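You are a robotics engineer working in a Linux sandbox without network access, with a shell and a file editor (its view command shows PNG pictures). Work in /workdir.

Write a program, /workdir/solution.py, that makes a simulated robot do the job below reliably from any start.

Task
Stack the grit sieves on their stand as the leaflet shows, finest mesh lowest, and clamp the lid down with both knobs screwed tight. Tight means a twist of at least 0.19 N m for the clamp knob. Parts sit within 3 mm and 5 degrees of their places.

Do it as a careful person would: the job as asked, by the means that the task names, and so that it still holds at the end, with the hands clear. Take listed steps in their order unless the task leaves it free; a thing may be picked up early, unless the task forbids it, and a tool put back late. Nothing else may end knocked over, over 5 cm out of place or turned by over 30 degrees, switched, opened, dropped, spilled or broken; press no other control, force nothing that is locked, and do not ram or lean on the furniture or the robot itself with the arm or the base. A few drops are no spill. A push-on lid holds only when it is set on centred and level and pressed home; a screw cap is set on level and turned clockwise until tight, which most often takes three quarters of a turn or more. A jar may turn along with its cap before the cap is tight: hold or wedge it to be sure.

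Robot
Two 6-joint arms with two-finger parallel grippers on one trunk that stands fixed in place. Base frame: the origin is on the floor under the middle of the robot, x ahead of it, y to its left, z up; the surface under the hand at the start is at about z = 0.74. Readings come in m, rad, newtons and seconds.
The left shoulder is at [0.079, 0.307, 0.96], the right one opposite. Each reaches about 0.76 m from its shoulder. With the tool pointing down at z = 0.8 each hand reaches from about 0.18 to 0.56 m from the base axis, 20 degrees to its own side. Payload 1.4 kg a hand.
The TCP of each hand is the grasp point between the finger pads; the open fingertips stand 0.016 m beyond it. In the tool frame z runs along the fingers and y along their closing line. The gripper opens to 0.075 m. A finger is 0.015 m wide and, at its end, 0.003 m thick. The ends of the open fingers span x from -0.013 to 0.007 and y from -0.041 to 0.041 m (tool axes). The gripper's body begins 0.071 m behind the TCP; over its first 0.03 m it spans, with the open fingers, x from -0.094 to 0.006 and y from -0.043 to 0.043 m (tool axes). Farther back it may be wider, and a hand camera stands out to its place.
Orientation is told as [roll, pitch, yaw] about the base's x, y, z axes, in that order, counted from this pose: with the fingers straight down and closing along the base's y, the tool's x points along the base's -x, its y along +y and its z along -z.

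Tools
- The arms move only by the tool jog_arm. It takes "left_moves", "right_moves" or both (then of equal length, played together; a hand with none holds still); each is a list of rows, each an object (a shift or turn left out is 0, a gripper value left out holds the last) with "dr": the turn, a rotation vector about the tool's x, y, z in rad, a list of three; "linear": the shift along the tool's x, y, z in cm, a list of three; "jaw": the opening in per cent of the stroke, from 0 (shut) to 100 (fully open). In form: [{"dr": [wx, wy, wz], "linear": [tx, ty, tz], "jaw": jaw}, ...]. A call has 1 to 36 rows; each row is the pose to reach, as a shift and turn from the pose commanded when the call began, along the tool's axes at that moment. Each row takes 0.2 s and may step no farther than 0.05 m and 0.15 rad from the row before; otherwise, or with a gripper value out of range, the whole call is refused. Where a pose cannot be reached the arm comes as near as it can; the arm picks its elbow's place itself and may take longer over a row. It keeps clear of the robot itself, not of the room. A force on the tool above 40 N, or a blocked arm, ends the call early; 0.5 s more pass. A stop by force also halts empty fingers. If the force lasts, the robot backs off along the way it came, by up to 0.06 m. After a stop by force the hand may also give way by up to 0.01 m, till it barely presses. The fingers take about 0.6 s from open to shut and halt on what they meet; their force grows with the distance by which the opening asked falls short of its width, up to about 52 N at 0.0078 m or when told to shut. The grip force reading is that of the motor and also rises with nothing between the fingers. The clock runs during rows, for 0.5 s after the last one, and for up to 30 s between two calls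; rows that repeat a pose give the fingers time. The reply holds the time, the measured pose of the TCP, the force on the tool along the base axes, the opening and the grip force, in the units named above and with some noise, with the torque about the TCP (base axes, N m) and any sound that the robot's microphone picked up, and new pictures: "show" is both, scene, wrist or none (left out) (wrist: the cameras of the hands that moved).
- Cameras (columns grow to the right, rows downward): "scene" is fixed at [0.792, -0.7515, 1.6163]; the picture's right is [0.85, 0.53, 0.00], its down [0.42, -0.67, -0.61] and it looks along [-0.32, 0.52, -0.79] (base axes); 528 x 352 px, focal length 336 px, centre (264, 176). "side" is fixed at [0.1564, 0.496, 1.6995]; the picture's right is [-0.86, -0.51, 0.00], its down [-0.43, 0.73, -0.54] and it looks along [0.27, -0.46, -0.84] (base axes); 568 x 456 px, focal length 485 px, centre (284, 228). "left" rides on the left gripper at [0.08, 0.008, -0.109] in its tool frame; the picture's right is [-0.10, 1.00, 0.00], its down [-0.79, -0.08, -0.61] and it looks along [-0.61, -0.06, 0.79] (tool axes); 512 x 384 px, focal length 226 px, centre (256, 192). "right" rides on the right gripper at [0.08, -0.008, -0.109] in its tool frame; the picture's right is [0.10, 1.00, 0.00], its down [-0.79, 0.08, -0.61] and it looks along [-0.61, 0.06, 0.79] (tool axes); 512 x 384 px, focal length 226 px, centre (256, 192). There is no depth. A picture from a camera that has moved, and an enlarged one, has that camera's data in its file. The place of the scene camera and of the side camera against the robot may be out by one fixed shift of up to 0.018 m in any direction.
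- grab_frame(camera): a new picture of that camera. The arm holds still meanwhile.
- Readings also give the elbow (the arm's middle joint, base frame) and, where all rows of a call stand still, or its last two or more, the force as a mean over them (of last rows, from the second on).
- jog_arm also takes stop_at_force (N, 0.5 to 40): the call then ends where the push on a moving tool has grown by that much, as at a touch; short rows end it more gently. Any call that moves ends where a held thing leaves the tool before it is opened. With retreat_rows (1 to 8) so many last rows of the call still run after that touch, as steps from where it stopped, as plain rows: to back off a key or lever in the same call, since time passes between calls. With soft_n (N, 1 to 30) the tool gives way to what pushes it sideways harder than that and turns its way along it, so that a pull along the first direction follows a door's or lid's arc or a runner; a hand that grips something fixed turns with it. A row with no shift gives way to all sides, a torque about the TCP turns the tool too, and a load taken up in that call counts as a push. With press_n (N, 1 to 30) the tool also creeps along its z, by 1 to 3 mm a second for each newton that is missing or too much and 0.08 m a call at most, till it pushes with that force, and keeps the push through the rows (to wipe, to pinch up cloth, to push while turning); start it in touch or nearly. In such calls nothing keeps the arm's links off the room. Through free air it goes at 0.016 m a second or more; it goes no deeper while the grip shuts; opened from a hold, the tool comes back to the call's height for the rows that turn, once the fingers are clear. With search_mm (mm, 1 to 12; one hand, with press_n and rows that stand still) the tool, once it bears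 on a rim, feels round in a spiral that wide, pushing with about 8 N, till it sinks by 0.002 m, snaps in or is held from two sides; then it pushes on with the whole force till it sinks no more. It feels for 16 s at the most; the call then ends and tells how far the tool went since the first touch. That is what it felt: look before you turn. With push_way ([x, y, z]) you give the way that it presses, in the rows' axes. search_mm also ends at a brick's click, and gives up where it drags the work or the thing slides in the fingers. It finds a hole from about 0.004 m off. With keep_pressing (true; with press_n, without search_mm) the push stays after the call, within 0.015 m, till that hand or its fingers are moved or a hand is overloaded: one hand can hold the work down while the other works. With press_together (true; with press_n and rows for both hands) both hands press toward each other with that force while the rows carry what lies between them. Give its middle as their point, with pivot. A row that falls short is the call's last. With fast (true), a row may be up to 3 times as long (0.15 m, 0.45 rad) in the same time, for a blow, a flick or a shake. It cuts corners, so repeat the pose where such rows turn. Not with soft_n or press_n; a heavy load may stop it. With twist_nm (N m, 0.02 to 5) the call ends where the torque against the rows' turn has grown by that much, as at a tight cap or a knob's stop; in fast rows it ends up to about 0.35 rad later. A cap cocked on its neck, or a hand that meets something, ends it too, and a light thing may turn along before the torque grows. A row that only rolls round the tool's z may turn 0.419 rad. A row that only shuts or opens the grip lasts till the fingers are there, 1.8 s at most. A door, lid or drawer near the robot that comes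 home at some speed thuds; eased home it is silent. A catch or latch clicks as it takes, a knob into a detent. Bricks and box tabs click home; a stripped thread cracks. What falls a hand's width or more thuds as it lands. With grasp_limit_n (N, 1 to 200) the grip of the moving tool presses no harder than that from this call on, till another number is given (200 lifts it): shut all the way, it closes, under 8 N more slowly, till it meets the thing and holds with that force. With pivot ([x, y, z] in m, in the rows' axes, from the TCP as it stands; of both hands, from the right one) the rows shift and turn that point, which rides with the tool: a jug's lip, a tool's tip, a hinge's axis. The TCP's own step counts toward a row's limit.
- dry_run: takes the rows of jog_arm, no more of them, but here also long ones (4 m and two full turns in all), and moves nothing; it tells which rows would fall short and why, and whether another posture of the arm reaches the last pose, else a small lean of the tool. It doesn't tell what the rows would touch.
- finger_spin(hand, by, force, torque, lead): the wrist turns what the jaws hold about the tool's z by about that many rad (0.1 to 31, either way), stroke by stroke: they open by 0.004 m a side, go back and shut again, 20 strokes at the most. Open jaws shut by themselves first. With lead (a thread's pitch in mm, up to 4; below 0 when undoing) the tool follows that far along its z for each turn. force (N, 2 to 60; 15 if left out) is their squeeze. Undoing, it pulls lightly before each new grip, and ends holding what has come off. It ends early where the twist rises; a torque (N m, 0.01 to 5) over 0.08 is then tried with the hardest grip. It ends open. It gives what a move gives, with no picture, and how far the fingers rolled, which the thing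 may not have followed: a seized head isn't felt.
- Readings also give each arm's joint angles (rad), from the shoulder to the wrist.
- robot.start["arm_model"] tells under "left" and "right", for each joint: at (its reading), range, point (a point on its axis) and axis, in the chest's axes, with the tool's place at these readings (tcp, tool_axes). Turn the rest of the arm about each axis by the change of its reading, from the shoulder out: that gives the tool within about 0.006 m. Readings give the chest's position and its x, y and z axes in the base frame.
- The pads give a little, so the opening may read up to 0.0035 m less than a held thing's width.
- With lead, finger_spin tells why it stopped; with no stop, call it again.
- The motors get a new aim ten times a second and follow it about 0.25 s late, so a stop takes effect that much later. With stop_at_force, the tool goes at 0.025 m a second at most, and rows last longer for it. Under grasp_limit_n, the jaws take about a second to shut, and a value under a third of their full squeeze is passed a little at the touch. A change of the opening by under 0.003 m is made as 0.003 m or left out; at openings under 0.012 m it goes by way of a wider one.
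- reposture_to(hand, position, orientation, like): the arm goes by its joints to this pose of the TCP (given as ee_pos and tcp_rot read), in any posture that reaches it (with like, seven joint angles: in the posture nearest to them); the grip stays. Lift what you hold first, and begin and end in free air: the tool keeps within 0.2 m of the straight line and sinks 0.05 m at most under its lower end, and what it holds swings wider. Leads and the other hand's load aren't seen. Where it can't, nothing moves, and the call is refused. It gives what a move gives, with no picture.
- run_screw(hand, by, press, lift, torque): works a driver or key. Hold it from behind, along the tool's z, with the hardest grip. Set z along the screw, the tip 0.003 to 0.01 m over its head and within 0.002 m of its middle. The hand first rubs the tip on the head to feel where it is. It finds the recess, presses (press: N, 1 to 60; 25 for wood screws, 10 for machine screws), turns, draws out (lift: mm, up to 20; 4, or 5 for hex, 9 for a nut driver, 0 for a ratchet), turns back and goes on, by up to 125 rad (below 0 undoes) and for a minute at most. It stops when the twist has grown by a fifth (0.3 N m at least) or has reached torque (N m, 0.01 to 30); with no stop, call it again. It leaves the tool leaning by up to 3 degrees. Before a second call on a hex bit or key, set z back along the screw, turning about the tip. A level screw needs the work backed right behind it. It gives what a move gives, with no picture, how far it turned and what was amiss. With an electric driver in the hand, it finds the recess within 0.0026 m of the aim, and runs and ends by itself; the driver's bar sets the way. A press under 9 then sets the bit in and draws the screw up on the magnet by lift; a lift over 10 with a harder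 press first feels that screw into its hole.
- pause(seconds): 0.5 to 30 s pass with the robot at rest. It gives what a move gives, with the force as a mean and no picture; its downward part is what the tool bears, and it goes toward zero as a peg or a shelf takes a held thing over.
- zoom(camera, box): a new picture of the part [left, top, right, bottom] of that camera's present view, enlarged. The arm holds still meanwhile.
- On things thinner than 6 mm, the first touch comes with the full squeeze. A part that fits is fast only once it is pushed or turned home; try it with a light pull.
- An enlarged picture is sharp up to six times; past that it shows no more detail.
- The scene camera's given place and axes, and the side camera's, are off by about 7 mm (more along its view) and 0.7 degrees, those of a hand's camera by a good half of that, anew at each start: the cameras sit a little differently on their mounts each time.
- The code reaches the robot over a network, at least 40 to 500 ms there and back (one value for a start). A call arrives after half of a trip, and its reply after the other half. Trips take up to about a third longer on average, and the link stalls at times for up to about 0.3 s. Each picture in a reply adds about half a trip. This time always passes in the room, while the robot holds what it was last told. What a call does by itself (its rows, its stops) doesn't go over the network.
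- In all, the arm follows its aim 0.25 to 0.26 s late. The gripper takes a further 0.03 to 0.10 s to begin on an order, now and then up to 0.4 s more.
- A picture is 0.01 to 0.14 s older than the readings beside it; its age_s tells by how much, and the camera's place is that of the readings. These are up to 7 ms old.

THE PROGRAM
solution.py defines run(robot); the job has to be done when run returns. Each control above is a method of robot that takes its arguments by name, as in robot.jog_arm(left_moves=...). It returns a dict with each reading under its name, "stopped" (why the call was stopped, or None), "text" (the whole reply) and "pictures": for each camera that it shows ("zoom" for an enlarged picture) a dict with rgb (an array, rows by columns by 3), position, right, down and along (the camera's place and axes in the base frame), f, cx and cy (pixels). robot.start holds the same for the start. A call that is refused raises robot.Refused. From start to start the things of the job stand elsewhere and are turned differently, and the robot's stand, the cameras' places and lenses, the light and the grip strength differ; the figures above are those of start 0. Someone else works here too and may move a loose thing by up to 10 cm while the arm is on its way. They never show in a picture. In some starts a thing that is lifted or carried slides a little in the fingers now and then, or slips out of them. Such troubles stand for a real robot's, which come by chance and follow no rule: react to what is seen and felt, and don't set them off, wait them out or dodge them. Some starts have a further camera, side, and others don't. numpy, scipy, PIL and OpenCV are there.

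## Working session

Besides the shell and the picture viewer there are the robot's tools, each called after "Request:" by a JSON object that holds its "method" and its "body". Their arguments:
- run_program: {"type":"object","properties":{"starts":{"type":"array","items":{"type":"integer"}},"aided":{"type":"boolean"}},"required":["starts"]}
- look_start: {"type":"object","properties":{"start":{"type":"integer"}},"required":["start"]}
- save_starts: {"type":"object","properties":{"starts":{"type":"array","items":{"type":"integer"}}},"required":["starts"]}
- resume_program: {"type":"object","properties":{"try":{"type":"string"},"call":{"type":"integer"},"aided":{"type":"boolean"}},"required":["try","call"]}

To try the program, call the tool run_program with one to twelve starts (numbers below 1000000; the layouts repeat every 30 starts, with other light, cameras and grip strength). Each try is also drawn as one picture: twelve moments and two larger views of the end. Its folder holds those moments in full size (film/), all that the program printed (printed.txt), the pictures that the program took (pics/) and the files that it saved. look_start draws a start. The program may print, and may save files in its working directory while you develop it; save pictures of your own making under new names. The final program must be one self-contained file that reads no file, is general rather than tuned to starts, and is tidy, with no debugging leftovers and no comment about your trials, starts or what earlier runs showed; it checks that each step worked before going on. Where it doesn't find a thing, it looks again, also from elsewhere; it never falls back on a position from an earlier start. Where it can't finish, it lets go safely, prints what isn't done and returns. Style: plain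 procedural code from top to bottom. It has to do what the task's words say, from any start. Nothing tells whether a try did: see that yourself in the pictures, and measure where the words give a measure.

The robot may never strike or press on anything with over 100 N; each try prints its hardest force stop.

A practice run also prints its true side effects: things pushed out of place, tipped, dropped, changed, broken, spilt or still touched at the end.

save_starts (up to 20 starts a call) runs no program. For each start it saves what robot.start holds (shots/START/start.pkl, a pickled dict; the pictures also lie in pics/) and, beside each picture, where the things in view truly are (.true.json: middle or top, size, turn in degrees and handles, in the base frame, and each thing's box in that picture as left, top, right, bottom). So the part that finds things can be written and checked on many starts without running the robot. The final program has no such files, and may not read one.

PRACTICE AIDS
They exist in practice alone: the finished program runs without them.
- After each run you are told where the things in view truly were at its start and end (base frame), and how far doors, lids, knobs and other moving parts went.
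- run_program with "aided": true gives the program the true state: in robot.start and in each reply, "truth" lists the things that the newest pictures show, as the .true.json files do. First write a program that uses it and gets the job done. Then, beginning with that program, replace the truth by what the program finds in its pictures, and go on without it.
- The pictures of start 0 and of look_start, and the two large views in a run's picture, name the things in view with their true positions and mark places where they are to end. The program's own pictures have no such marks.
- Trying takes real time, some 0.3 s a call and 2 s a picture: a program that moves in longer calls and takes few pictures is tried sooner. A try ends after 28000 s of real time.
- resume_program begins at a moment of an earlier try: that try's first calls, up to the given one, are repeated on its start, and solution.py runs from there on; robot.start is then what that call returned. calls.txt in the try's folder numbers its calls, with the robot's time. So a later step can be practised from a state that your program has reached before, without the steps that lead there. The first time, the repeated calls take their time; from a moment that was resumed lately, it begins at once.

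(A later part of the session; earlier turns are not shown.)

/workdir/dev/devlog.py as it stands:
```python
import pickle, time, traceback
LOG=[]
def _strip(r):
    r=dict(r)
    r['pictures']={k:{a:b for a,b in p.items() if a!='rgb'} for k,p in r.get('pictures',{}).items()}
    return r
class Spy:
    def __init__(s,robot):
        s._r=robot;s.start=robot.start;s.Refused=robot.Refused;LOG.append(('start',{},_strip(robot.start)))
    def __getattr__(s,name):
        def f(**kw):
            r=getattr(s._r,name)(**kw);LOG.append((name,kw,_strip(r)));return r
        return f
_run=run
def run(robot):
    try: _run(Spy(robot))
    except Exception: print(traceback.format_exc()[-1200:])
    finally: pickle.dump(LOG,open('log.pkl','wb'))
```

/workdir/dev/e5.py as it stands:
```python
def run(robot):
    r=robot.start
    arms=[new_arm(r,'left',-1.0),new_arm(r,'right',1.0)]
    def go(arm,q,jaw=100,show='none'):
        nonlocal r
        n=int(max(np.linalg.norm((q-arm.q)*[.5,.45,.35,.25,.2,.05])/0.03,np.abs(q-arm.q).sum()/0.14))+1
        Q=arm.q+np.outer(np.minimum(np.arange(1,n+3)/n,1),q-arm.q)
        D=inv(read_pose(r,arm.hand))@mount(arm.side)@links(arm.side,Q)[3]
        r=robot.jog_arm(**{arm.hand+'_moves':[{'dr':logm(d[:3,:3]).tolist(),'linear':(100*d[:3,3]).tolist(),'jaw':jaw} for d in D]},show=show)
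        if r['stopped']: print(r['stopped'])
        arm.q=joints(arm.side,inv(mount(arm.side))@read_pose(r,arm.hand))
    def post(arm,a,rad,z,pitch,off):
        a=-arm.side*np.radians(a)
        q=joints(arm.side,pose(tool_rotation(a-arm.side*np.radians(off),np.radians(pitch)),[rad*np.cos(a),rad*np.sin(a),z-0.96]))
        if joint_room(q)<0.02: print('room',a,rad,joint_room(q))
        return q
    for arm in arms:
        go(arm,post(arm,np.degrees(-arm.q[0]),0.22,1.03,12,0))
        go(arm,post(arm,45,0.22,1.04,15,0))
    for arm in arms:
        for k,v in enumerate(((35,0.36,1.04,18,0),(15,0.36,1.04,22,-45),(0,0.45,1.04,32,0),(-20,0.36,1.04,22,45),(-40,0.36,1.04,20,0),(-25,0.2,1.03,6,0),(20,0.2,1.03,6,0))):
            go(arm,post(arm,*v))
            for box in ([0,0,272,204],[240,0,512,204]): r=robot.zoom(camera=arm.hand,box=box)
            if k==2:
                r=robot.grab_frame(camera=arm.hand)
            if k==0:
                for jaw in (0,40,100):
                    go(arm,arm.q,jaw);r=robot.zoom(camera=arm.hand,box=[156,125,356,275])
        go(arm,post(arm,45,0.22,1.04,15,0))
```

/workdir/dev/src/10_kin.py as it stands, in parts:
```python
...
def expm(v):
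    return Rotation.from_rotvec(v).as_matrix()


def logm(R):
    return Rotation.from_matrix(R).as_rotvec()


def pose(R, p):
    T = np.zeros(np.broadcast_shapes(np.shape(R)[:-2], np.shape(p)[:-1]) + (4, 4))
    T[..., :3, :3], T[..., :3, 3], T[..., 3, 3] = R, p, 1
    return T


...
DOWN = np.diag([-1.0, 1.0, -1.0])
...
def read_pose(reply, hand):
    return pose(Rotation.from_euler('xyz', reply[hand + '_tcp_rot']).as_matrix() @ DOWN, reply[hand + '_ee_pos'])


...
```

Request:
{"method": "run_program", "body": {"starts": [1,2,4,5,12,13,15,16], "aided": true}}

```text
start 1: the program ran to its end; ended at 15 s after 7 calls; force stops 0; side effects: none; picture: runs/007_start1/film.png
truly, at the start (base frame, m): sieve stand middle [0.504, -0.221, 0.863], turned 9.0 degrees; catch pan middle [0.364, -0.057, 0.757], turned -74.0 degrees; sieve frame middle [0.52, -0.064, 0.758], turned -24.0 degrees; red mesh insert middle [0.451, -0.377, 0.752], turned 23.0 degrees; sieve frame middle [0.44, 0.07, 0.758], turned -103.0 degrees; yellow mesh insert middle [0.308, -0.578, 0.752], turned -81.0 degrees; sieve frame middle [0.468, 0.209, 0.758], turned 141.0 degrees; green mesh insert middle [0.276, -0.208, 0.752], turned 51.0 degrees; sieve frame middle [0.306, 0.072, 0.758], turned -78.0 degrees; blue mesh insert middle [0.498, -0.548, 0.752], turned -136.0 degrees; filling collar middle [0.297, 0.236, 0.762], turned 111.0 degrees; sieve lid middle [0.334, -0.76, 0.755], turned -156.0 degrees; clamp bar middle [0.259, -0.379, 0.746], turned 78.0 degrees; clamp knob middle [0.387, -0.632, 0.747], turned 25.0 degrees; clamp knob middle [0.395, -0.492, 0.747], turned -157.0 degrees; small blue echeveria middle [0.336, 0.621, 0.77], turned -90.0 degrees
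truly, at the end (base frame, m): sieve stand middle [0.504, -0.221, 0.863], turned 9.0 degrees; catch pan middle [0.364, -0.057, 0.757], turned -74.0 degrees; sieve frame middle [0.52, -0.064, 0.758], turned -24.0 degrees; red mesh insert middle [0.451, -0.377, 0.752], turned 23.0 degrees; sieve frame middle [0.44, 0.07, 0.758], turned -103.0 degrees; yellow mesh insert middle [0.308, -0.578, 0.752], turned -81.0 degrees; sieve frame middle [0.468, 0.209, 0.758], turned 141.0 degrees; green mesh insert middle [0.276, -0.208, 0.752], turned 51.0 degrees; sieve frame middle [0.306, 0.072, 0.758], turned -78.0 degrees; blue mesh insert middle [0.498, -0.548, 0.752], turned -136.0 degrees; filling collar middle [0.297, 0.236, 0.762], turned 111.0 degrees; sieve lid middle [0.334, -0.76, 0.755], turned -156.0 degrees; clamp bar middle [0.259, -0.379, 0.746], turned 78.0 degrees; clamp knob middle [0.387, -0.632, 0.747], turned 25.0 degrees; clamp knob middle [0.395, -0.492, 0.747], turned -157.0 degrees; small blue echeveria middle [0.336, 0.621, 0.77], turned -90.0 degrees
Traceback (most recent call last):
  File "solution.py", line 210, in run
    try: _run(Spy(robot))
         ~~~~^^^^^^^^^^^^
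  File "solution.py", line 193, in run
    go(arm,arm.q,jaw);r=robot.zoom(camera=arm.hand,box=[156,125,356,275])
    ~~^^^^^^^^^^^^^^^
  File "solution.py", line 173, in go
    D=inv(read_pose(r,arm.hand))@mount(arm.side)@links(arm.side,Q)[3]
          ~~~~~~~~~^^^^^^^^^^^^
  File "solution.py", line 154, in read_pose
    return pose(Rotation.from_euler('xyz', reply[hand + '_tcp_rot']).as_matrix() @ DOWN, reply[hand + '_ee_pos'])
                                           ~~~~~^^^^^^^^^^^^^^^^^^^
KeyError: 'left_tcp_rot'

start 2: the program ran to its end; ended at 19 s after 7 calls; force stops 0; side effects: none; picture: runs/007_start2/film.png
truly, at the start (base frame, m): sieve stand middle [0.496, -0.2, 0.863], turned -90.0 degrees; catch pan middle [0.334, -0.02, 0.757], turned -22.0 degrees; sieve frame middle [0.344, -0.192, 0.758], turned 44.0 degrees; red mesh insert middle [0.546, -0.416, 0.752], turned -68.0 degrees; sieve frame middle [0.497, 0.058, 0.758], turned -150.0 degrees; yellow mesh insert middle [0.411, -0.541, 0.752], turned -8.0 degrees; sieve frame middle [0.702, 0.251, 0.758], turned 146.0 degrees; green mesh insert middle [0.419, -0.418, 0.752], turned 102.0 degrees; sieve frame middle [0.358, 0.099, 0.758], turned 5.0 degrees; blue mesh insert middle [0.618, -0.535, 0.752], turned 121.0 degrees; filling collar middle [0.429, 0.215, 0.762], turned 14.0 degrees; sieve lid middle [0.554, -0.69, 0.755], turned 116.0 degrees; clamp bar middle [0.651, -0.216, 0.746], turned 100.0 degrees; clamp knob middle [0.3, -0.413, 0.747], turned 75.0 degrees; clamp knob middle [0.524, -0.542, 0.747], turned 38.0 degrees
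truly, at the end (base frame, m): sieve stand middle [0.496, -0.2, 0.863], turned -90.0 degrees; catch pan middle [0.334, -0.02, 0.757], turned -22.0 degrees; sieve frame middle [0.344, -0.192, 0.758], turned 44.0 degrees; red mesh insert middle [0.546, -0.416, 0.752], turned -68.0 degrees; sieve frame middle [0.497, 0.058, 0.758], turned -150.0 degrees; yellow mesh insert middle [0.411, -0.541, 0.752], turned -8.0 degrees; sieve frame middle [0.702, 0.251, 0.758], turned 146.0 degrees; green mesh insert middle [0.419, -0.418, 0.752], turned 102.0 degrees; sieve frame middle [0.358, 0.099, 0.758], turned 5.0 degrees; blue mesh insert middle [0.618, -0.535, 0.752], turned 121.0 degrees; filling collar middle [0.429, 0.215, 0.762], turned 14.0 degrees; sieve lid middle [0.554, -0.69, 0.755], turned 116.0 degrees; clamp bar middle [0.651, -0.216, 0.746], turned 100.0 degrees; clamp knob middle [0.3, -0.413, 0.747], turned 75.0 degrees; clamp knob middle [0.524, -0.542, 0.747], turned 38.0 degrees; small blue echeveria middle [0.386, 0.671, 0.77], turned -90.0 degrees
Traceback (most recent call last):
  File "solution.py", line 210, in run
    try: _run(Spy(robot))
         ~~~~^^^^^^^^^^^^
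  File "solution.py", line 193, in run
    go(arm,arm.q,jaw);r=robot.zoom(camera=arm.hand,box=[156,125,356,275])
    ~~^^^^^^^^^^^^^^^
  File "solution.py", line 173, in go
    D=inv(read_pose(r,arm.hand))@mount(arm.side)@links(arm.side,Q)[3]
          ~~~~~~~~~^^^^^^^^^^^^
  File "solution.py", line 154, in read_pose
    return pose(Rotation.from_euler('xyz', reply[hand + '_tcp_rot']).as_matrix() @ DOWN, reply[hand + '_ee_pos'])
                                           ~~~~~^^^^^^^^^^^^^^^^^^^
KeyError: 'left_tcp_rot'

start 4: the program ran to its end; ended at 13 s after 7 calls; force stops 0; side effects: none; picture: runs/007_start4/film.png
truly, at the start (base frame, m): sieve stand middle [0.471, -0.285, 0.863], turned -180.0 degrees; catch pan middle [0.423, -0.126, 0.757], turned -86.0 degrees; sieve frame middle [0.543, -0.122, 0.758], turned 31.0 degrees; red mesh insert middle [0.421, -0.418, 0.752], turned 8.0 degrees; sieve frame middle [0.585, 0.025, 0.758], turned 4.0 degrees; yellow mesh insert middle [0.35, -0.517, 0.752], turned -89.0 degrees; sieve frame middle [0.619, 0.184, 0.758], turned 24.0 degrees; green mesh insert middle [0.413, -0.747, 0.752], turned 178.0 degrees; sieve frame middle [0.372, 0.056, 0.758], turned 8.0 degrees; blue mesh insert middle [0.533, -0.495, 0.752], turned 62.0 degrees; filling collar middle [0.385, 0.186, 0.762], turned -140.0 degrees; sieve lid middle [0.514, -0.774, 0.755], turned -7.0 degrees; clamp bar middle [0.297, -0.237, 0.746], turned -71.0 degrees; clamp knob middle [0.561, -0.678, 0.747], turned 10.0 degrees; clamp knob middle [0.44, -0.638, 0.747], turned -137.0 degrees; small blue echeveria middle [0.386, 0.571, 0.77], turned -90.0 degrees
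truly, at the end (base frame, m): sieve stand middle [0.471, -0.285, 0.863], turned -180.0 degrees; catch pan middle [0.423, -0.126, 0.757], turned -86.0 degrees; sieve frame middle [0.543, -0.122, 0.758], turned 31.0 degrees; red mesh insert middle [0.421, -0.418, 0.752], turned 8.0 degrees; sieve frame middle [0.585, 0.025, 0.758], turned 4.0 degrees; yellow mesh insert middle [0.35, -0.517, 0.752], turned -89.0 degrees; sieve frame middle [0.619, 0.184, 0.758], turned 24.0 degrees; green mesh insert middle [0.413, -0.747, 0.752], turned 178.0 degrees; sieve frame middle [0.372, 0.056, 0.758], turned 8.0 degrees; blue mesh insert middle [0.533, -0.495, 0.752], turned 62.0 degrees; filling collar middle [0.385, 0.186, 0.762], turned -140.0 degrees; sieve lid middle [0.514, -0.774, 0.755], turned -7.0 degrees; clamp bar middle [0.297, -0.237, 0.746], turned -71.0 degrees; clamp knob middle [0.561, -0.678, 0.747], turned 10.0 degrees; clamp knob middle [0.44, -0.638, 0.747], turned -137.0 degrees; small blue echeveria middle [0.386, 0.571, 0.77], turned -90.0 degrees
Traceback (most recent call last):
  File "solution.py", line 210, in run
    try: _run(Spy(robot))
         ~~~~^^^^^^^^^^^^
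  File "solution.py", line 193, in run
    go(arm,arm.q,jaw);r=robot.zoom(camera=arm.hand,box=[156,125,356,275])
    ~~^^^^^^^^^^^^^^^
  File "solution.py", line 173, in go
    D=inv(read_pose(r,arm.hand))@mount(arm.side)@links(arm.side,Q)[3]
          ~~~~~~~~~^^^^^^^^^^^^
  File "solution.py", line 154, in read_pose
    return pose(Rotation.from_euler('xyz', reply[hand + '_tcp_rot']).as_matrix() @ DOWN, reply[hand + '_ee_pos'])
                                           ~~~~~^^^^^^^^^^^^^^^^^^^
KeyError: 'left_tcp_rot'

start 5: the program ran to its end; ended at 15 s after 7 calls; force stops 0; side effects: none; picture: runs/007_start5/film.png
truly, at the start (base frame, m): sieve stand middle [0.406, 0.14, 0.863], turned 4.0 degrees; catch pan middle [0.264, 0.269, 0.757], turned 95.0 degrees; sieve frame middle [0.404, 0.435, 0.758], turned 30.0 degrees; red mesh insert middle [0.53, -0.08, 0.752], turned -6.0 degrees; sieve frame middle [0.571, 0.408, 0.758], turned -9.0 degrees; yellow mesh insert middle [0.288, -0.171, 0.752], turned 73.0 degrees; sieve frame middle [0.485, 0.568, 0.758], turned 91.0 degrees; green mesh insert middle [0.568, 0.064, 0.752], turned 5.0 degrees; sieve frame middle [0.271, 0.431, 0.758], turned 176.0 degrees; blue mesh insert middle [0.403, -0.112, 0.752], turned 7.0 degrees; filling collar middle [0.366, 0.572, 0.762], turned 50.0 degrees; sieve lid middle [0.445, -0.287, 0.755], turned -33.0 degrees; clamp bar middle [0.238, 0.109, 0.746], turned 88.0 degrees; clamp knob middle [0.56, -0.417, 0.747], turned -168.0 degrees; clamp knob middle [0.531, -0.188, 0.747], turned 154.0 degrees
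truly, at the end (base frame, m): sieve stand middle [0.406, 0.14, 0.863], turned 4.0 degrees; catch pan middle [0.264, 0.269, 0.757], turned 95.0 degrees; sieve frame middle [0.404, 0.435, 0.758], turned 30.0 degrees; red mesh insert middle [0.53, -0.08, 0.752], turned -6.0 degrees; sieve frame middle [0.571, 0.408, 0.758], turned -9.0 degrees; yellow mesh insert middle [0.288, -0.171, 0.752], turned 73.0 degrees; sieve frame middle [0.485, 0.568, 0.758], turned 91.0 degrees; green mesh insert middle [0.568, 0.064, 0.752], turned 5.0 degrees; sieve frame middle [0.271, 0.431, 0.758], turned 176.0 degrees; blue mesh insert middle [0.403, -0.112, 0.752], turned 7.0 degrees; filling collar middle [0.366, 0.572, 0.762], turned 50.0 degrees; sieve lid middle [0.445, -0.287, 0.755], turned -33.0 degrees; clamp bar middle [0.238, 0.109, 0.746], turned 88.0 degrees; clamp knob middle [0.56, -0.417, 0.747], turned -168.0 degrees; clamp knob middle [0.531, -0.188, 0.747], turned 154.0 degrees
Traceback (most recent call last):
  File "solution.py", line 210, in run
    try: _run(Spy(robot))
         ~~~~^^^^^^^^^^^^
  File "solution.py", line 193, in run
    go(arm,arm.q,jaw);r=robot.zoom(camera=arm.hand,box=[156,125,356,275])
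    ~~^^^^^^^^^^^^^^^
  File "solution.py", line 173, in go
    D=inv(read_pose(r,arm.hand))@mount(arm.side)@links(arm.side,Q)[3]
          ~~~~~~~~~^^^^^^^^^^^^
  File "solution.py", line 154, in read_pose
    return pose(Rotation.from_euler('xyz', reply[hand + '_tcp_rot']).as_matrix() @ DOWN, reply[hand + '_ee_pos'])
                                           ~~~~~^^^^^^^^^^^^^^^^^^^
KeyError: 'left_tcp_rot'

start 12: the program ran to its end; ended at 21 s after 7 calls; force stops 0; side effects: none; picture: runs/007_start12/film.png
truly, at the start (base frame, m): sieve stand middle [0.513, 0.11, 0.863], turned 58.0 degrees; catch pan middle [0.47, 0.288, 0.757], turned -83.0 degrees; sieve frame middle [0.593, 0.356, 0.758], turned -1.0 degrees; red mesh insert middle [0.307, -0.093, 0.752], turned 158.0 degrees; sieve frame middle [0.348, 0.436, 0.758], turned 81.0 degrees; yellow mesh insert middle [0.567, -0.109, 0.752], turned -58.0 degrees; sieve frame middle [0.602, 0.557, 0.758], turned 4.0 degrees; green mesh insert middle [0.343, 0.058, 0.752], turned -68.0 degrees; sieve frame middle [0.48, 0.424, 0.758], turned 71.0 degrees; blue mesh insert middle [0.347, -0.315, 0.752], turned -176.0 degrees; filling collar middle [0.373, 0.578, 0.762], turned 126.0 degrees; sieve lid middle [0.728, -0.165, 0.755], turned -110.0 degrees; clamp bar middle [0.306, 0.23, 0.746], turned 101.0 degrees; clamp knob middle [0.431, -0.203, 0.747], turned -49.0 degrees; clamp knob middle [0.39, -0.051, 0.747], turned -97.0 degrees
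truly, at the end (base frame, m): sieve stand middle [0.513, 0.11, 0.863], turned 58.0 degrees; catch pan middle [0.47, 0.288, 0.757], turned -83.0 degrees; sieve frame middle [0.593, 0.356, 0.758], turned -1.0 degrees; red mesh insert middle [0.307, -0.093, 0.752], turned 158.0 degrees; sieve frame middle [0.348, 0.436, 0.758], turned 81.0 degrees; yellow mesh insert middle [0.567, -0.109, 0.752], turned -58.0 degrees; sieve frame middle [0.602, 0.557, 0.758], turned 4.0 degrees; green mesh insert middle [0.343, 0.058, 0.752], turned -68.0 degrees; sieve frame middle [0.48, 0.424, 0.758], turned 71.0 degrees; blue mesh insert middle [0.347, -0.315, 0.752], turned -176.0 degrees; filling collar middle [0.373, 0.578, 0.762], turned 126.0 degrees; sieve lid middle [0.728, -0.165, 0.755], turned -110.0 degrees; clamp bar middle [0.306, 0.23, 0.746], turned 101.0 degrees; clamp knob middle [0.431, -0.203, 0.747], turned -49.0 degrees; clamp knob middle [0.39, -0.051, 0.747], turned -97.0 degrees
Traceback (most recent call last):
  File "solution.py", line 210, in run
    try: _run(Spy(robot))
         ~~~~^^^^^^^^^^^^
  File "solution.py", line 193, in run
    go(arm,arm.q,jaw);r=robot.zoom(camera=arm.hand,box=[156,125,356,275])
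    ~~^^^^^^^^^^^^^^^
  File "solution.py", line 173, in go
    D=inv(read_pose(r,arm.hand))@mount(arm.side)@links(arm.side,Q)[3]
          ~~~~~~~~~^^^^^^^^^^^^
  File "solution.py", line 154, in read_pose
    return pose(Rotation.from_euler('xyz', reply[hand + '_tcp_rot']).as_matrix() @ DOWN, reply[hand + '_ee_pos'])
                                           ~~~~~^^^^^^^^^^^^^^^^^^^
KeyError: 'left_tcp_rot'

start 13: the program ran to its end; ended at 18 s after 7 calls; force stops 0; side effects: none; picture: runs/007_start13/film.png
truly, at the start (base frame, m): sieve stand middle [0.496, 0.1, 0.863], turned -90.0 degrees; catch pan middle [0.31, 0.263, 0.757], turned 8.0 degrees; sieve frame middle [0.45, 0.265, 0.758], turned -95.0 degrees; red mesh insert middle [0.312, -0.149, 0.752], turned -10.0 degrees; sieve frame middle [0.626, 0.101, 0.758], turned 89.0 degrees; yellow mesh insert middle [0.528, -0.297, 0.752], turned 42.0 degrees; sieve frame middle [0.597, 0.326, 0.758], turned 166.0 degrees; green mesh insert middle [0.426, -0.152, 0.752], turned -121.0 degrees; sieve frame middle [0.362, 0.386, 0.758], turned 153.0 degrees; blue mesh insert middle [0.331, -0.299, 0.752], turned -126.0 degrees; filling collar middle [0.682, 0.493, 0.762], turned 171.0 degrees; sieve lid middle [0.673, -0.297, 0.755], turned 161.0 degrees; clamp bar middle [0.335, 0.023, 0.746], turned 62.0 degrees; clamp knob middle [0.557, -0.122, 0.747], turned 139.0 degrees; clamp knob middle [0.43, -0.41, 0.747], turned 102.0 degrees
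truly, at the end (base frame, m): sieve stand middle [0.496, 0.1, 0.863], turned -90.0 degrees; catch pan middle [0.31, 0.263, 0.757], turned 8.0 degrees; sieve frame middle [0.45, 0.265, 0.758], turned -95.0 degrees; red mesh insert middle [0.312, -0.149, 0.752], turned -10.0 degrees; sieve frame middle [0.626, 0.101, 0.758], turned 89.0 degrees; yellow mesh insert middle [0.528, -0.297, 0.752], turned 42.0 degrees; sieve frame middle [0.597, 0.326, 0.758], turned 166.0 degrees; green mesh insert middle [0.426, -0.152, 0.752], turned -121.0 degrees; sieve frame middle [0.362, 0.386, 0.758], turned 153.0 degrees; blue mesh insert middle [0.331, -0.299, 0.752], turned -126.0 degrees; filling collar middle [0.682, 0.493, 0.762], turned 171.0 degrees; sieve lid middle [0.673, -0.297, 0.755], turned 161.0 degrees; clamp bar middle [0.335, 0.023, 0.746], turned 62.0 degrees; clamp knob middle [0.557, -0.122, 0.747], turned 139.0 degrees; clamp knob middle [0.43, -0.41, 0.747], turned 102.0 degrees
Traceback (most recent call last):
  File "solution.py", line 210, in run
    try: _run(Spy(robot))
         ~~~~^^^^^^^^^^^^
  File "solution.py", line 193, in run
    go(arm,arm.q,jaw);r=robot.zoom(camera=arm.hand,box=[156,125,356,275])
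    ~~^^^^^^^^^^^^^^^
  File "solution.py", line 173, in go
    D=inv(read_pose(r,arm.hand))@mount(arm.side)@links(arm.side,Q)[3]
          ~~~~~~~~~^^^^^^^^^^^^
  File "solution.py", line 154, in read_pose
    return pose(Rotation.from_euler('xyz', reply[hand + '_tcp_rot']).as_matrix() @ DOWN, reply[hand + '_ee_pos'])
                                           ~~~~~^^^^^^^^^^^^^^^^^^^
KeyError: 'left_tcp_rot'

start 15: the program ran to its end; ended at 20 s after 7 calls; force stops 0; side effects: none; picture: runs/007_start15/film.png
truly, at the start (base frame, m): sieve stand middle [0.579, 0.002, 0.863], turned -87.0 degrees; catch pan middle [0.399, 0.209, 0.757], turned -91.0 degrees; sieve frame middle [0.533, 0.181, 0.758], turned -85.0 degrees; red mesh insert middle [0.565, -0.176, 0.752], turned -76.0 degrees; sieve frame middle [0.571, 0.326, 0.758], turned 73.0 degrees; yellow mesh insert middle [0.4, -0.379, 0.752], turned 104.0 degrees; sieve frame middle [0.49, 0.516, 0.758], turned 33.0 degrees; green mesh insert middle [0.399, -0.191, 0.752], turned -116.0 degrees; sieve frame middle [0.457, 0.039, 0.758], turned 180.0 degrees; blue mesh insert middle [0.524, -0.284, 0.752], turned -103.0 degrees; filling collar middle [0.391, 0.362, 0.762], turned -126.0 degrees; sieve lid middle [0.531, -0.41, 0.755], turned -34.0 degrees; clamp bar middle [0.341, -0.009, 0.746], turned -113.0 degrees; clamp knob middle [0.373, -0.303, 0.747], turned -89.0 degrees; clamp knob middle [0.305, -0.214, 0.747], turned 11.0 degrees
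truly, at the end (base frame, m): sieve stand middle [0.579, 0.002, 0.863], turned -87.0 degrees; catch pan middle [0.399, 0.209, 0.757], turned -91.0 degrees; sieve frame middle [0.533, 0.181, 0.758], turned -85.0 degrees; red mesh insert middle [0.565, -0.176, 0.752], turned -76.0 degrees; sieve frame middle [0.571, 0.326, 0.758], turned 73.0 degrees; yellow mesh insert middle [0.4, -0.379, 0.752], turned 104.0 degrees; sieve frame middle [0.49, 0.516, 0.758], turned 33.0 degrees; green mesh insert middle [0.399, -0.191, 0.752], turned -116.0 degrees; sieve frame middle [0.457, 0.039, 0.758], turned 180.0 degrees; blue mesh insert middle [0.524, -0.284, 0.752], turned -103.0 degrees; filling collar middle [0.391, 0.362, 0.762], turned -126.0 degrees; sieve lid middle [0.531, -0.41, 0.755], turned -34.0 degrees; clamp bar middle [0.341, -0.009, 0.746], turned -113.0 degrees; clamp knob middle [0.373, -0.303, 0.747], turned -89.0 degrees; clamp knob middle [0.305, -0.214, 0.747], turned 11.0 degrees
Traceback (most recent call last):
  File "solution.py", line 210, in run
    try: _run(Spy(robot))
         ~~~~^^^^^^^^^^^^
  File "solution.py", line 193, in run
    go(arm,arm.q,jaw);r=robot.zoom(camera=arm.hand,box=[156,125,356,275])
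    ~~^^^^^^^^^^^^^^^
  File "solution.py", line 173, in go
    D=inv(read_pose(r,arm.hand))@mount(arm.side)@links(arm.side,Q)[3]
          ~~~~~~~~~^^^^^^^^^^^^
  File "solution.py", line 154, in read_pose
    return pose(Rotation.from_euler('xyz', reply[hand + '_tcp_rot']).as_matrix() @ DOWN, reply[hand + '_ee_pos'])
                                           ~~~~~^^^^^^^^^^^^^^^^^^^
KeyError: 'left_tcp_rot'

start 16: the program ran to its end; ended at 13 s after 7 calls; force stops 0; side effects: none; picture: runs/007_start16/film.png
truly, at the start (base frame, m): sieve stand middle [0.496, 0.1, 0.863], turned -90.0 degrees; catch pan middle [0.35, 0.262, 0.757], turned 52.0 degrees; sieve frame middle [0.491, 0.283, 0.758], turned -87.0 degrees; red mesh insert middle [0.541, -0.093, 0.752], turned -146.0 degrees; sieve frame middle [0.626, 0.366, 0.758], turned -82.0 degrees; yellow mesh insert middle [0.35, 0.1, 0.752], turned 134.0 degrees; sieve frame middle [0.613, 0.524, 0.758], turned -49.0 degrees; green mesh insert middle [0.35, -0.149, 0.752], turned -147.0 degrees; sieve frame middle [0.388, 0.421, 0.758], turned 111.0 degrees; blue mesh insert middle [0.525, -0.256, 0.752], turned 140.0 degrees; filling collar middle [0.458, 0.58, 0.762], turned 41.0 degrees; sieve lid middle [0.352, -0.341, 0.755], turned 138.0 degrees; clamp bar middle [0.597, 0.145, 0.746], turned 88.0 degrees; clamp knob middle [0.433, -0.186, 0.747], turned 173.0 degrees; clamp knob middle [0.329, -0.244, 0.747], turned -175.0 degrees
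truly, at the end (base frame, m): sieve stand middle [0.496, 0.1, 0.863], turned -90.0 degrees; catch pan middle [0.35, 0.262, 0.757], turned 52.0 degrees; sieve frame middle [0.491, 0.283, 0.758], turned -87.0 degrees; red mesh insert middle [0.541, -0.093, 0.752], turned -146.0 degrees; sieve frame middle [0.626, 0.366, 0.758], turned -82.0 degrees; yellow mesh insert middle [0.35, 0.1, 0.752], turned 134.0 degrees; sieve frame middle [0.613, 0.524, 0.758], turned -49.0 degrees; green mesh insert middle [0.35, -0.149, 0.752], turned -147.0 degrees; sieve frame middle [0.388, 0.421, 0.758], turned 111.0 degrees; blue mesh insert middle [0.525, -0.256, 0.752], turned 140.0 degrees; filling collar middle [0.458, 0.58, 0.762], turned 41.0 degrees; sieve lid middle [0.352, -0.341, 0.755], turned 138.0 degrees; clamp bar middle [0.597, 0.145, 0.746], turned 88.0 degrees; clamp knob middle [0.433, -0.186, 0.747], turned 173.0 degrees; clamp knob middle [0.329, -0.244, 0.747], turned -175.0 degrees
Traceback (most recent call last):
  File "solution.py", line 210, in run
    try: _run(Spy(robot))
         ~~~~^^^^^^^^^^^^
  File "solution.py", line 193, in run
    go(arm,arm.q,jaw);r=robot.zoom(camera=arm.hand,box=[156,125,356,275])
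    ~~^^^^^^^^^^^^^^^
  File "solution.py", line 173, in go
    D=inv(read_pose(r,arm.hand))@mount(arm.side)@links(arm.side,Q)[3]
          ~~~~~~~~~^^^^^^^^^^^^
  File "solution.py", line 154, in read_pose
    return pose(Rotation.from_euler('xyz', reply[hand + '_tcp_rot']).as_matrix() @ DOWN, reply[hand + '_ee_pos'])
                                           ~~~~~^^^^^^^^^^^^^^^^^^^
KeyError: 'left_tcp_rot'
```

```bash
cd /workdir; sed -i 's/r=robot.zoom/robot.zoom/g; s/r=robot.grab_frame/robot.grab_frame/' dev/e5.py; cat dev/src/10_kin.py dev/e5.py dev/devlog.py > solution.py; python3 - <<'EOF'
import pickle
L=pickle.load(open('/workdir/runs/007_start1/log.pkl','rb'))
print(L[-1][0],L[-1][2].keys(),L[-1][2]['text'][:300], L[-1][2]['pictures'])
EOF
mkdir -p /tmp/w; cd /tmp/w; python3 - <<'EOF'
exec(open('/workdir/solution.py').read())
class R:
    Refused=Exception
    start=pickle.load(open('/workdir/shots/1/start.pkl','rb'));now=dict(start);n=0
    def jog_arm(s,show='none',**kw):
        for k,rows in kw.items():
            h=k[:-6];assert len(rows)<=36;P=[np.eye(4)]+[pose(expm(r['dr']),np.array(r['linear'])/100) for r in rows]
            for a,b in zip(P,P[1:]): assert np.linalg.norm((a-b)[:3,3])<.05 and np.linalg.norm(logm(a[:3,:3].T@b[:3,:3]))<.15
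            T=read_pose(s.now,h)@P[-1];s.now=dict(s.now);s.now[h+'_ee_pos']=T[:3,3];s.now[h+'_tcp_rot']=Rotation.from_matrix(T[:3,:3]@DOWN).as_euler('xyz')
        return s.now
    def zoom(s,camera,box): s.n+=1;return {}
    def grab_frame(s,camera): return {}
r=R();run(r);print(r.n,len(LOG))
EOF
```

```text
zoom dict_keys(['stopped', 'text', '1.88 times; it has an f, cx and cy of its own', 'truth', 'pictures']) 1.88 times; it has an f, cx and cy of its own {'zoom': {'position': array([0.2596, 0.4505, 1.1204]), 'right': array([-0.5025,  0.864 ,  0.0301]), 'down': array([0.5004, 0.2622, 0.8251]), 'along': array([ 0.705 ,  0.4297, -0.5642]), 'f': 424.4, 'cx': 30.1, 'cy': 361.4, 'age_s': 0.036}}
34 63
```

Request:
{"method": "run_program", "body": {"starts": [2,4,12,15,16], "aided": true}}

```text
start 2: the program ran to its end; ended at 86 s after 62 calls; force stops 0; side effects: none; picture: runs/008_start2/film.png
truly, at the start (base frame, m): sieve stand middle [0.496, -0.2, 0.863], turned -90.0 degrees; catch pan middle [0.334, -0.02, 0.757], turned -22.0 degrees; sieve frame middle [0.344, -0.192, 0.758], turned 44.0 degrees; red mesh insert middle [0.546, -0.416, 0.752], turned -68.0 degrees; sieve frame middle [0.497, 0.058, 0.758], turned -150.0 degrees; yellow mesh insert middle [0.411, -0.541, 0.752], turned -8.0 degrees; sieve frame middle [0.702, 0.251, 0.758], turned 146.0 degrees; green mesh insert middle [0.419, -0.418, 0.752], turned 102.0 degrees; sieve frame middle [0.358, 0.099, 0.758], turned 5.0 degrees; blue mesh insert middle [0.618, -0.535, 0.752], turned 121.0 degrees; filling collar middle [0.429, 0.215, 0.762], turned 14.0 degrees; sieve lid middle [0.554, -0.69, 0.755], turned 116.0 degrees; clamp bar middle [0.651, -0.216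, 0.746], turned 100.0 degrees; clamp knob middle [0.3, -0.413, 0.747], turned 75.0 degrees; clamp knob middle [0.524, -0.542, 0.747], turned 38.0 degrees
truly, at the end (base frame, m): sieve stand middle [0.496, -0.2, 0.863], turned -90.0 degrees; catch pan middle [0.334, -0.02, 0.757], turned -22.0 degrees; sieve frame middle [0.344, -0.192, 0.758], turned 44.0 degrees; red mesh insert middle [0.546, -0.416, 0.752], turned -68.0 degrees; sieve frame middle [0.497, 0.058, 0.758], turned -150.0 degrees; yellow mesh insert middle [0.411, -0.541, 0.752], turned -8.0 degrees; sieve frame middle [0.702, 0.251, 0.758], turned 146.0 degrees; green mesh insert middle [0.419, -0.418, 0.752], turned 102.0 degrees; sieve frame middle [0.358, 0.099, 0.758], turned 5.0 degrees; blue mesh insert middle [0.618, -0.535, 0.752], turned 121.0 degrees; filling collar middle [0.429, 0.215, 0.762], turned 14.0 degrees; sieve lid middle [0.554, -0.69, 0.755], turned 116.0 degrees; clamp bar middle [0.651, -0.216, 0.746], turned 100.0 degrees; clamp knob middle [0.3, -0.413, 0.747], turned 75.0 degrees; clamp knob middle [0.524, -0.542, 0.747], turned 38.0 degrees; small blue echeveria middle [0.386, 0.671, 0.77], turned -90.0 degrees

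start 4: the program ran to its end; ended at 76 s after 62 calls; force stops 0; side effects: none; picture: runs/008_start4/film.png
truly, at the start (base frame, m): sieve stand middle [0.471, -0.285, 0.863], turned -180.0 degrees; catch pan middle [0.423, -0.126, 0.757], turned -86.0 degrees; sieve frame middle [0.543, -0.122, 0.758], turned 31.0 degrees; red mesh insert middle [0.421, -0.418, 0.752], turned 8.0 degrees; sieve frame middle [0.585, 0.025, 0.758], turned 4.0 degrees; yellow mesh insert middle [0.35, -0.517, 0.752], turned -89.0 degrees; sieve frame middle [0.619, 0.184, 0.758], turned 24.0 degrees; green mesh insert middle [0.413, -0.747, 0.752], turned 178.0 degrees; sieve frame middle [0.372, 0.056, 0.758], turned 8.0 degrees; blue mesh insert middle [0.533, -0.495, 0.752], turned 62.0 degrees; filling collar middle [0.385, 0.186, 0.762], turned -140.0 degrees; sieve lid middle [0.514, -0.774, 0.755], turned -7.0 degrees; clamp bar middle [0.297, -0.237, 0.746], turned -71.0 degrees; clamp knob middle [0.561, -0.678, 0.747], turned 10.0 degrees; clamp knob middle [0.44, -0.638, 0.747], turned -137.0 degrees; small blue echeveria middle [0.386, 0.571, 0.77], turned -90.0 degrees
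truly, at the end (base frame, m): sieve stand middle [0.471, -0.285, 0.863], turned -180.0 degrees; catch pan middle [0.423, -0.126, 0.757], turned -86.0 degrees; sieve frame middle [0.543, -0.122, 0.758], turned 31.0 degrees; red mesh insert middle [0.421, -0.418, 0.752], turned 8.0 degrees; sieve frame middle [0.585, 0.025, 0.758], turned 4.0 degrees; yellow mesh insert middle [0.35, -0.517, 0.752], turned -89.0 degrees; sieve frame middle [0.619, 0.184, 0.758], turned 24.0 degrees; green mesh insert middle [0.413, -0.747, 0.752], turned 178.0 degrees; sieve frame middle [0.372, 0.056, 0.758], turned 8.0 degrees; blue mesh insert middle [0.533, -0.495, 0.752], turned 62.0 degrees; filling collar middle [0.385, 0.186, 0.762], turned -140.0 degrees; sieve lid middle [0.514, -0.774, 0.755], turned -7.0 degrees; clamp bar middle [0.297, -0.237, 0.746], turned -71.0 degrees; clamp knob middle [0.561, -0.678, 0.747], turned 10.0 degrees; clamp knob middle [0.44, -0.638, 0.747], turned -137.0 degrees; small blue echeveria middle [0.386, 0.571, 0.77], turned -90.0 degrees

start 12: the program ran to its end; ended at 91 s after 62 calls; force stops 0; side effects: none; picture: runs/008_start12/film.png
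truly, at the start (base frame, m): sieve stand middle [0.513, 0.11, 0.863], turned 58.0 degrees; catch pan middle [0.47, 0.288, 0.757], turned -83.0 degrees; sieve frame middle [0.593, 0.356, 0.758], turned -1.0 degrees; red mesh insert middle [0.307, -0.093, 0.752], turned 158.0 degrees; sieve frame middle [0.348, 0.436, 0.758], turned 81.0 degrees; yellow mesh insert middle [0.567, -0.109, 0.752], turned -58.0 degrees; sieve frame middle [0.602, 0.557, 0.758], turned 4.0 degrees; green mesh insert middle [0.343, 0.058, 0.752], turned -68.0 degrees; sieve frame middle [0.48, 0.424, 0.758], turned 71.0 degrees; blue mesh insert middle [0.347, -0.315, 0.752], turned -176.0 degrees; filling collar middle [0.373, 0.578, 0.762], turned 126.0 degrees; sieve lid middle [0.728, -0.165, 0.755], turned -110.0 degrees; clamp bar middle [0.306, 0.23, 0.746], turned 101.0 degrees; clamp knob middle [0.431, -0.203, 0.747], turned -49.0 degrees; clamp knob middle [0.39, -0.051, 0.747], turned -97.0 degrees
truly, at the end (base frame, m): sieve stand middle [0.513, 0.11, 0.863], turned 58.0 degrees; catch pan middle [0.47, 0.288, 0.757], turned -83.0 degrees; sieve frame middle [0.593, 0.356, 0.758], turned -1.0 degrees; red mesh insert middle [0.307, -0.093, 0.752], turned 158.0 degrees; sieve frame middle [0.348, 0.436, 0.758], turned 81.0 degrees; yellow mesh insert middle [0.567, -0.109, 0.752], turned -58.0 degrees; sieve frame middle [0.602, 0.557, 0.758], turned 4.0 degrees; green mesh insert middle [0.343, 0.058, 0.752], turned -68.0 degrees; sieve frame middle [0.48, 0.424, 0.758], turned 71.0 degrees; blue mesh insert middle [0.347, -0.315, 0.752], turned -176.0 degrees; filling collar middle [0.373, 0.578, 0.762], turned 126.0 degrees; sieve lid middle [0.728, -0.165, 0.755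], turned -110.0 degrees; clamp bar middle [0.306, 0.23, 0.746], turned 101.0 degrees; clamp knob middle [0.431, -0.203, 0.747], turned -49.0 degrees; clamp knob middle [0.39, -0.051, 0.747], turned -97.0 degrees

start 15: the program ran to its end; ended at 89 s after 62 calls; force stops 0; side effects: none; picture: runs/008_start15/film.png
truly, at the start (base frame, m): sieve stand middle [0.579, 0.002, 0.863], turned -87.0 degrees; catch pan middle [0.399, 0.209, 0.757], turned -91.0 degrees; sieve frame middle [0.533, 0.181, 0.758], turned -85.0 degrees; red mesh insert middle [0.565, -0.176, 0.752], turned -76.0 degrees; sieve frame middle [0.571, 0.326, 0.758], turned 73.0 degrees; yellow mesh insert middle [0.4, -0.379, 0.752], turned 104.0 degrees; sieve frame middle [0.49, 0.516, 0.758], turned 33.0 degrees; green mesh insert middle [0.399, -0.191, 0.752], turned -116.0 degrees; sieve frame middle [0.457, 0.039, 0.758], turned 180.0 degrees; blue mesh insert middle [0.524, -0.284, 0.752], turned -103.0 degrees; filling collar middle [0.391, 0.362, 0.762], turned -126.0 degrees; sieve lid middle [0.531, -0.41, 0.755], turned -34.0 degrees; clamp bar middle [0.341, -0.009, 0.746], turned -113.0 degrees; clamp knob middle [0.373, -0.303, 0.747], turned -89.0 degrees; clamp knob middle [0.305, -0.214, 0.747], turned 11.0 degrees
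truly, at the end (base frame, m): sieve stand middle [0.579, 0.002, 0.863], turned -87.0 degrees; catch pan middle [0.399, 0.209, 0.757], turned -91.0 degrees; sieve frame middle [0.533, 0.181, 0.758], turned -85.0 degrees; red mesh insert middle [0.565, -0.176, 0.752], turned -76.0 degrees; sieve frame middle [0.571, 0.326, 0.758], turned 73.0 degrees; yellow mesh insert middle [0.4, -0.379, 0.752], turned 104.0 degrees; sieve frame middle [0.49, 0.516, 0.758], turned 33.0 degrees; green mesh insert middle [0.399, -0.191, 0.752], turned -116.0 degrees; sieve frame middle [0.457, 0.039, 0.758], turned 180.0 degrees; blue mesh insert middle [0.524, -0.284, 0.752], turned -103.0 degrees; filling collar middle [0.391, 0.362, 0.762], turned -126.0 degrees; sieve lid middle [0.531, -0.41, 0.755], turned -34.0 degrees; clamp bar middle [0.341, -0.009, 0.746], turned -113.0 degrees; clamp knob middle [0.373, -0.303, 0.747], turned -89.0 degrees; clamp knob middle [0.305, -0.214, 0.747], turned 11.0 degrees

start 16: the program ran to its end; ended at 87 s after 62 calls; force stops 0; side effects: none; picture: runs/008_start16/film.png
truly, at the start (base frame, m): sieve stand middle [0.496, 0.1, 0.863], turned -90.0 degrees; catch pan middle [0.35, 0.262, 0.757], turned 52.0 degrees; sieve frame middle [0.491, 0.283, 0.758], turned -87.0 degrees; red mesh insert middle [0.541, -0.093, 0.752], turned -146.0 degrees; sieve frame middle [0.626, 0.366, 0.758], turned -82.0 degrees; yellow mesh insert middle [0.35, 0.1, 0.752], turned 134.0 degrees; sieve frame middle [0.613, 0.524, 0.758], turned -49.0 degrees; green mesh insert middle [0.35, -0.149, 0.752], turned -147.0 degrees; sieve frame middle [0.388, 0.421, 0.758], turned 111.0 degrees; blue mesh insert middle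 [0.525, -0.256, 0.752], turned 140.0 degrees; filling collar middle [0.458, 0.58, 0.762], turned 41.0 degrees; sieve lid middle [0.352, -0.341, 0.755], turned 138.0 degrees; clamp bar middle [0.597, 0.145, 0.746], turned 88.0 degrees; clamp knob middle [0.433, -0.186, 0.747], turned 173.0 degrees; clamp knob middle [0.329, -0.244, 0.747], turned -175.0 degrees
truly, at the end (base frame, m): sieve stand middle [0.496, 0.1, 0.863], turned -90.0 degrees; catch pan middle [0.35, 0.262, 0.757], turned 52.0 degrees; sieve frame middle [0.491, 0.283, 0.758], turned -87.0 degrees; red mesh insert middle [0.541, -0.093, 0.752], turned -146.0 degrees; sieve frame middle [0.626, 0.366, 0.758], turned -82.0 degrees; yellow mesh insert middle [0.35, 0.1, 0.752], turned 134.0 degrees; sieve frame middle [0.613, 0.524, 0.758], turned -49.0 degrees; green mesh insert middle [0.35, -0.149, 0.752], turned -147.0 degrees; sieve frame middle [0.388, 0.421, 0.758], turned 111.0 degrees; blue mesh insert middle [0.525, -0.256, 0.752], turned 140.0 degrees; filling collar middle [0.458, 0.58, 0.762], turned 41.0 degrees; sieve lid middle [0.352, -0.341, 0.755], turned 138.0 degrees; clamp bar middle [0.597, 0.145, 0.746], turned 88.0 degrees; clamp knob middle [0.433, -0.186, 0.747], turned 173.0 degrees; clamp knob middle [0.329, -0.244, 0.747], turned -175.0 degrees
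```

```bash
cd /workdir/dev; cat > logs.py <<'EOF'
import pickle,glob,cv2,os
def load(run):
    d=f'/workdir/runs/{run}'
    L=pickle.load(open(d+'/log.pkl','rb'))
    files=sorted(glob.glob(d+'/pics/*.png'),key=lambda f:int(os.path.basename(f).split('_')[0]))
    by={}
    for f in files: by.setdefault(os.path.basename(f)[:-4].split('_',1)[1],[]).append(f)
    for k,kw,r in L:
        for n,p in r.get('pictures',{}).items():
            f=by[n].pop(0);p['file']=f;p['rgb']=cv2.imread(f)[:,:,::-1].copy()
    return L
EOF
python3 - <<'EOF'
import sys;sys.path.insert(0,'/workdir/dev')
from logs import *
import numpy as np
L=load('008_start16')
z=[r['pictures']['zoom']['rgb'] for k,kw,r in L if k=='zoom' and kw['box'][0]!=156]
ims=[cv2.resize(np.hstack(z[i:i+2]),None,fx=.5,fy=.5,interpolation=cv2.INTER_AREA) for i in range(0,len(z),2)]
ims+=[ims[0]*0]
cv2.imwrite('/tmp/m.png',np.vstack([np.hstack(ims[i:i+3]) for i in range(0,15,3)])[:,:,::-1])
ims=[]
for n in (2,16):
    L=load(f'008_start{n}')
    z=[r['pictures']['zoom']['rgb'] for k,kw,r in L if k=='zoom' and kw['box'][0]==156]
    ims.append(np.hstack(z[:3] if n==2 else z[3:]))
cv2.imwrite('/tmp/m2.png',np.vstack(ims)[:,:,::-1])
for n in (2,4,12,15,16):
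    L=load(f'008_start{n}')
    print(n,{str((t['name'],t['centre'],t['size'],t['yaw'])) for k,kw,r in L for t in r.get('truth',[]) if 'leaf' in t['name']})
EOF
```

```text
2 set()
4 set()
12 {"('leaflet', [0.777, 0.197, 0.873], [0.42, 0.193, 0.265], -93.0)"}
15 set()
16 set()
```

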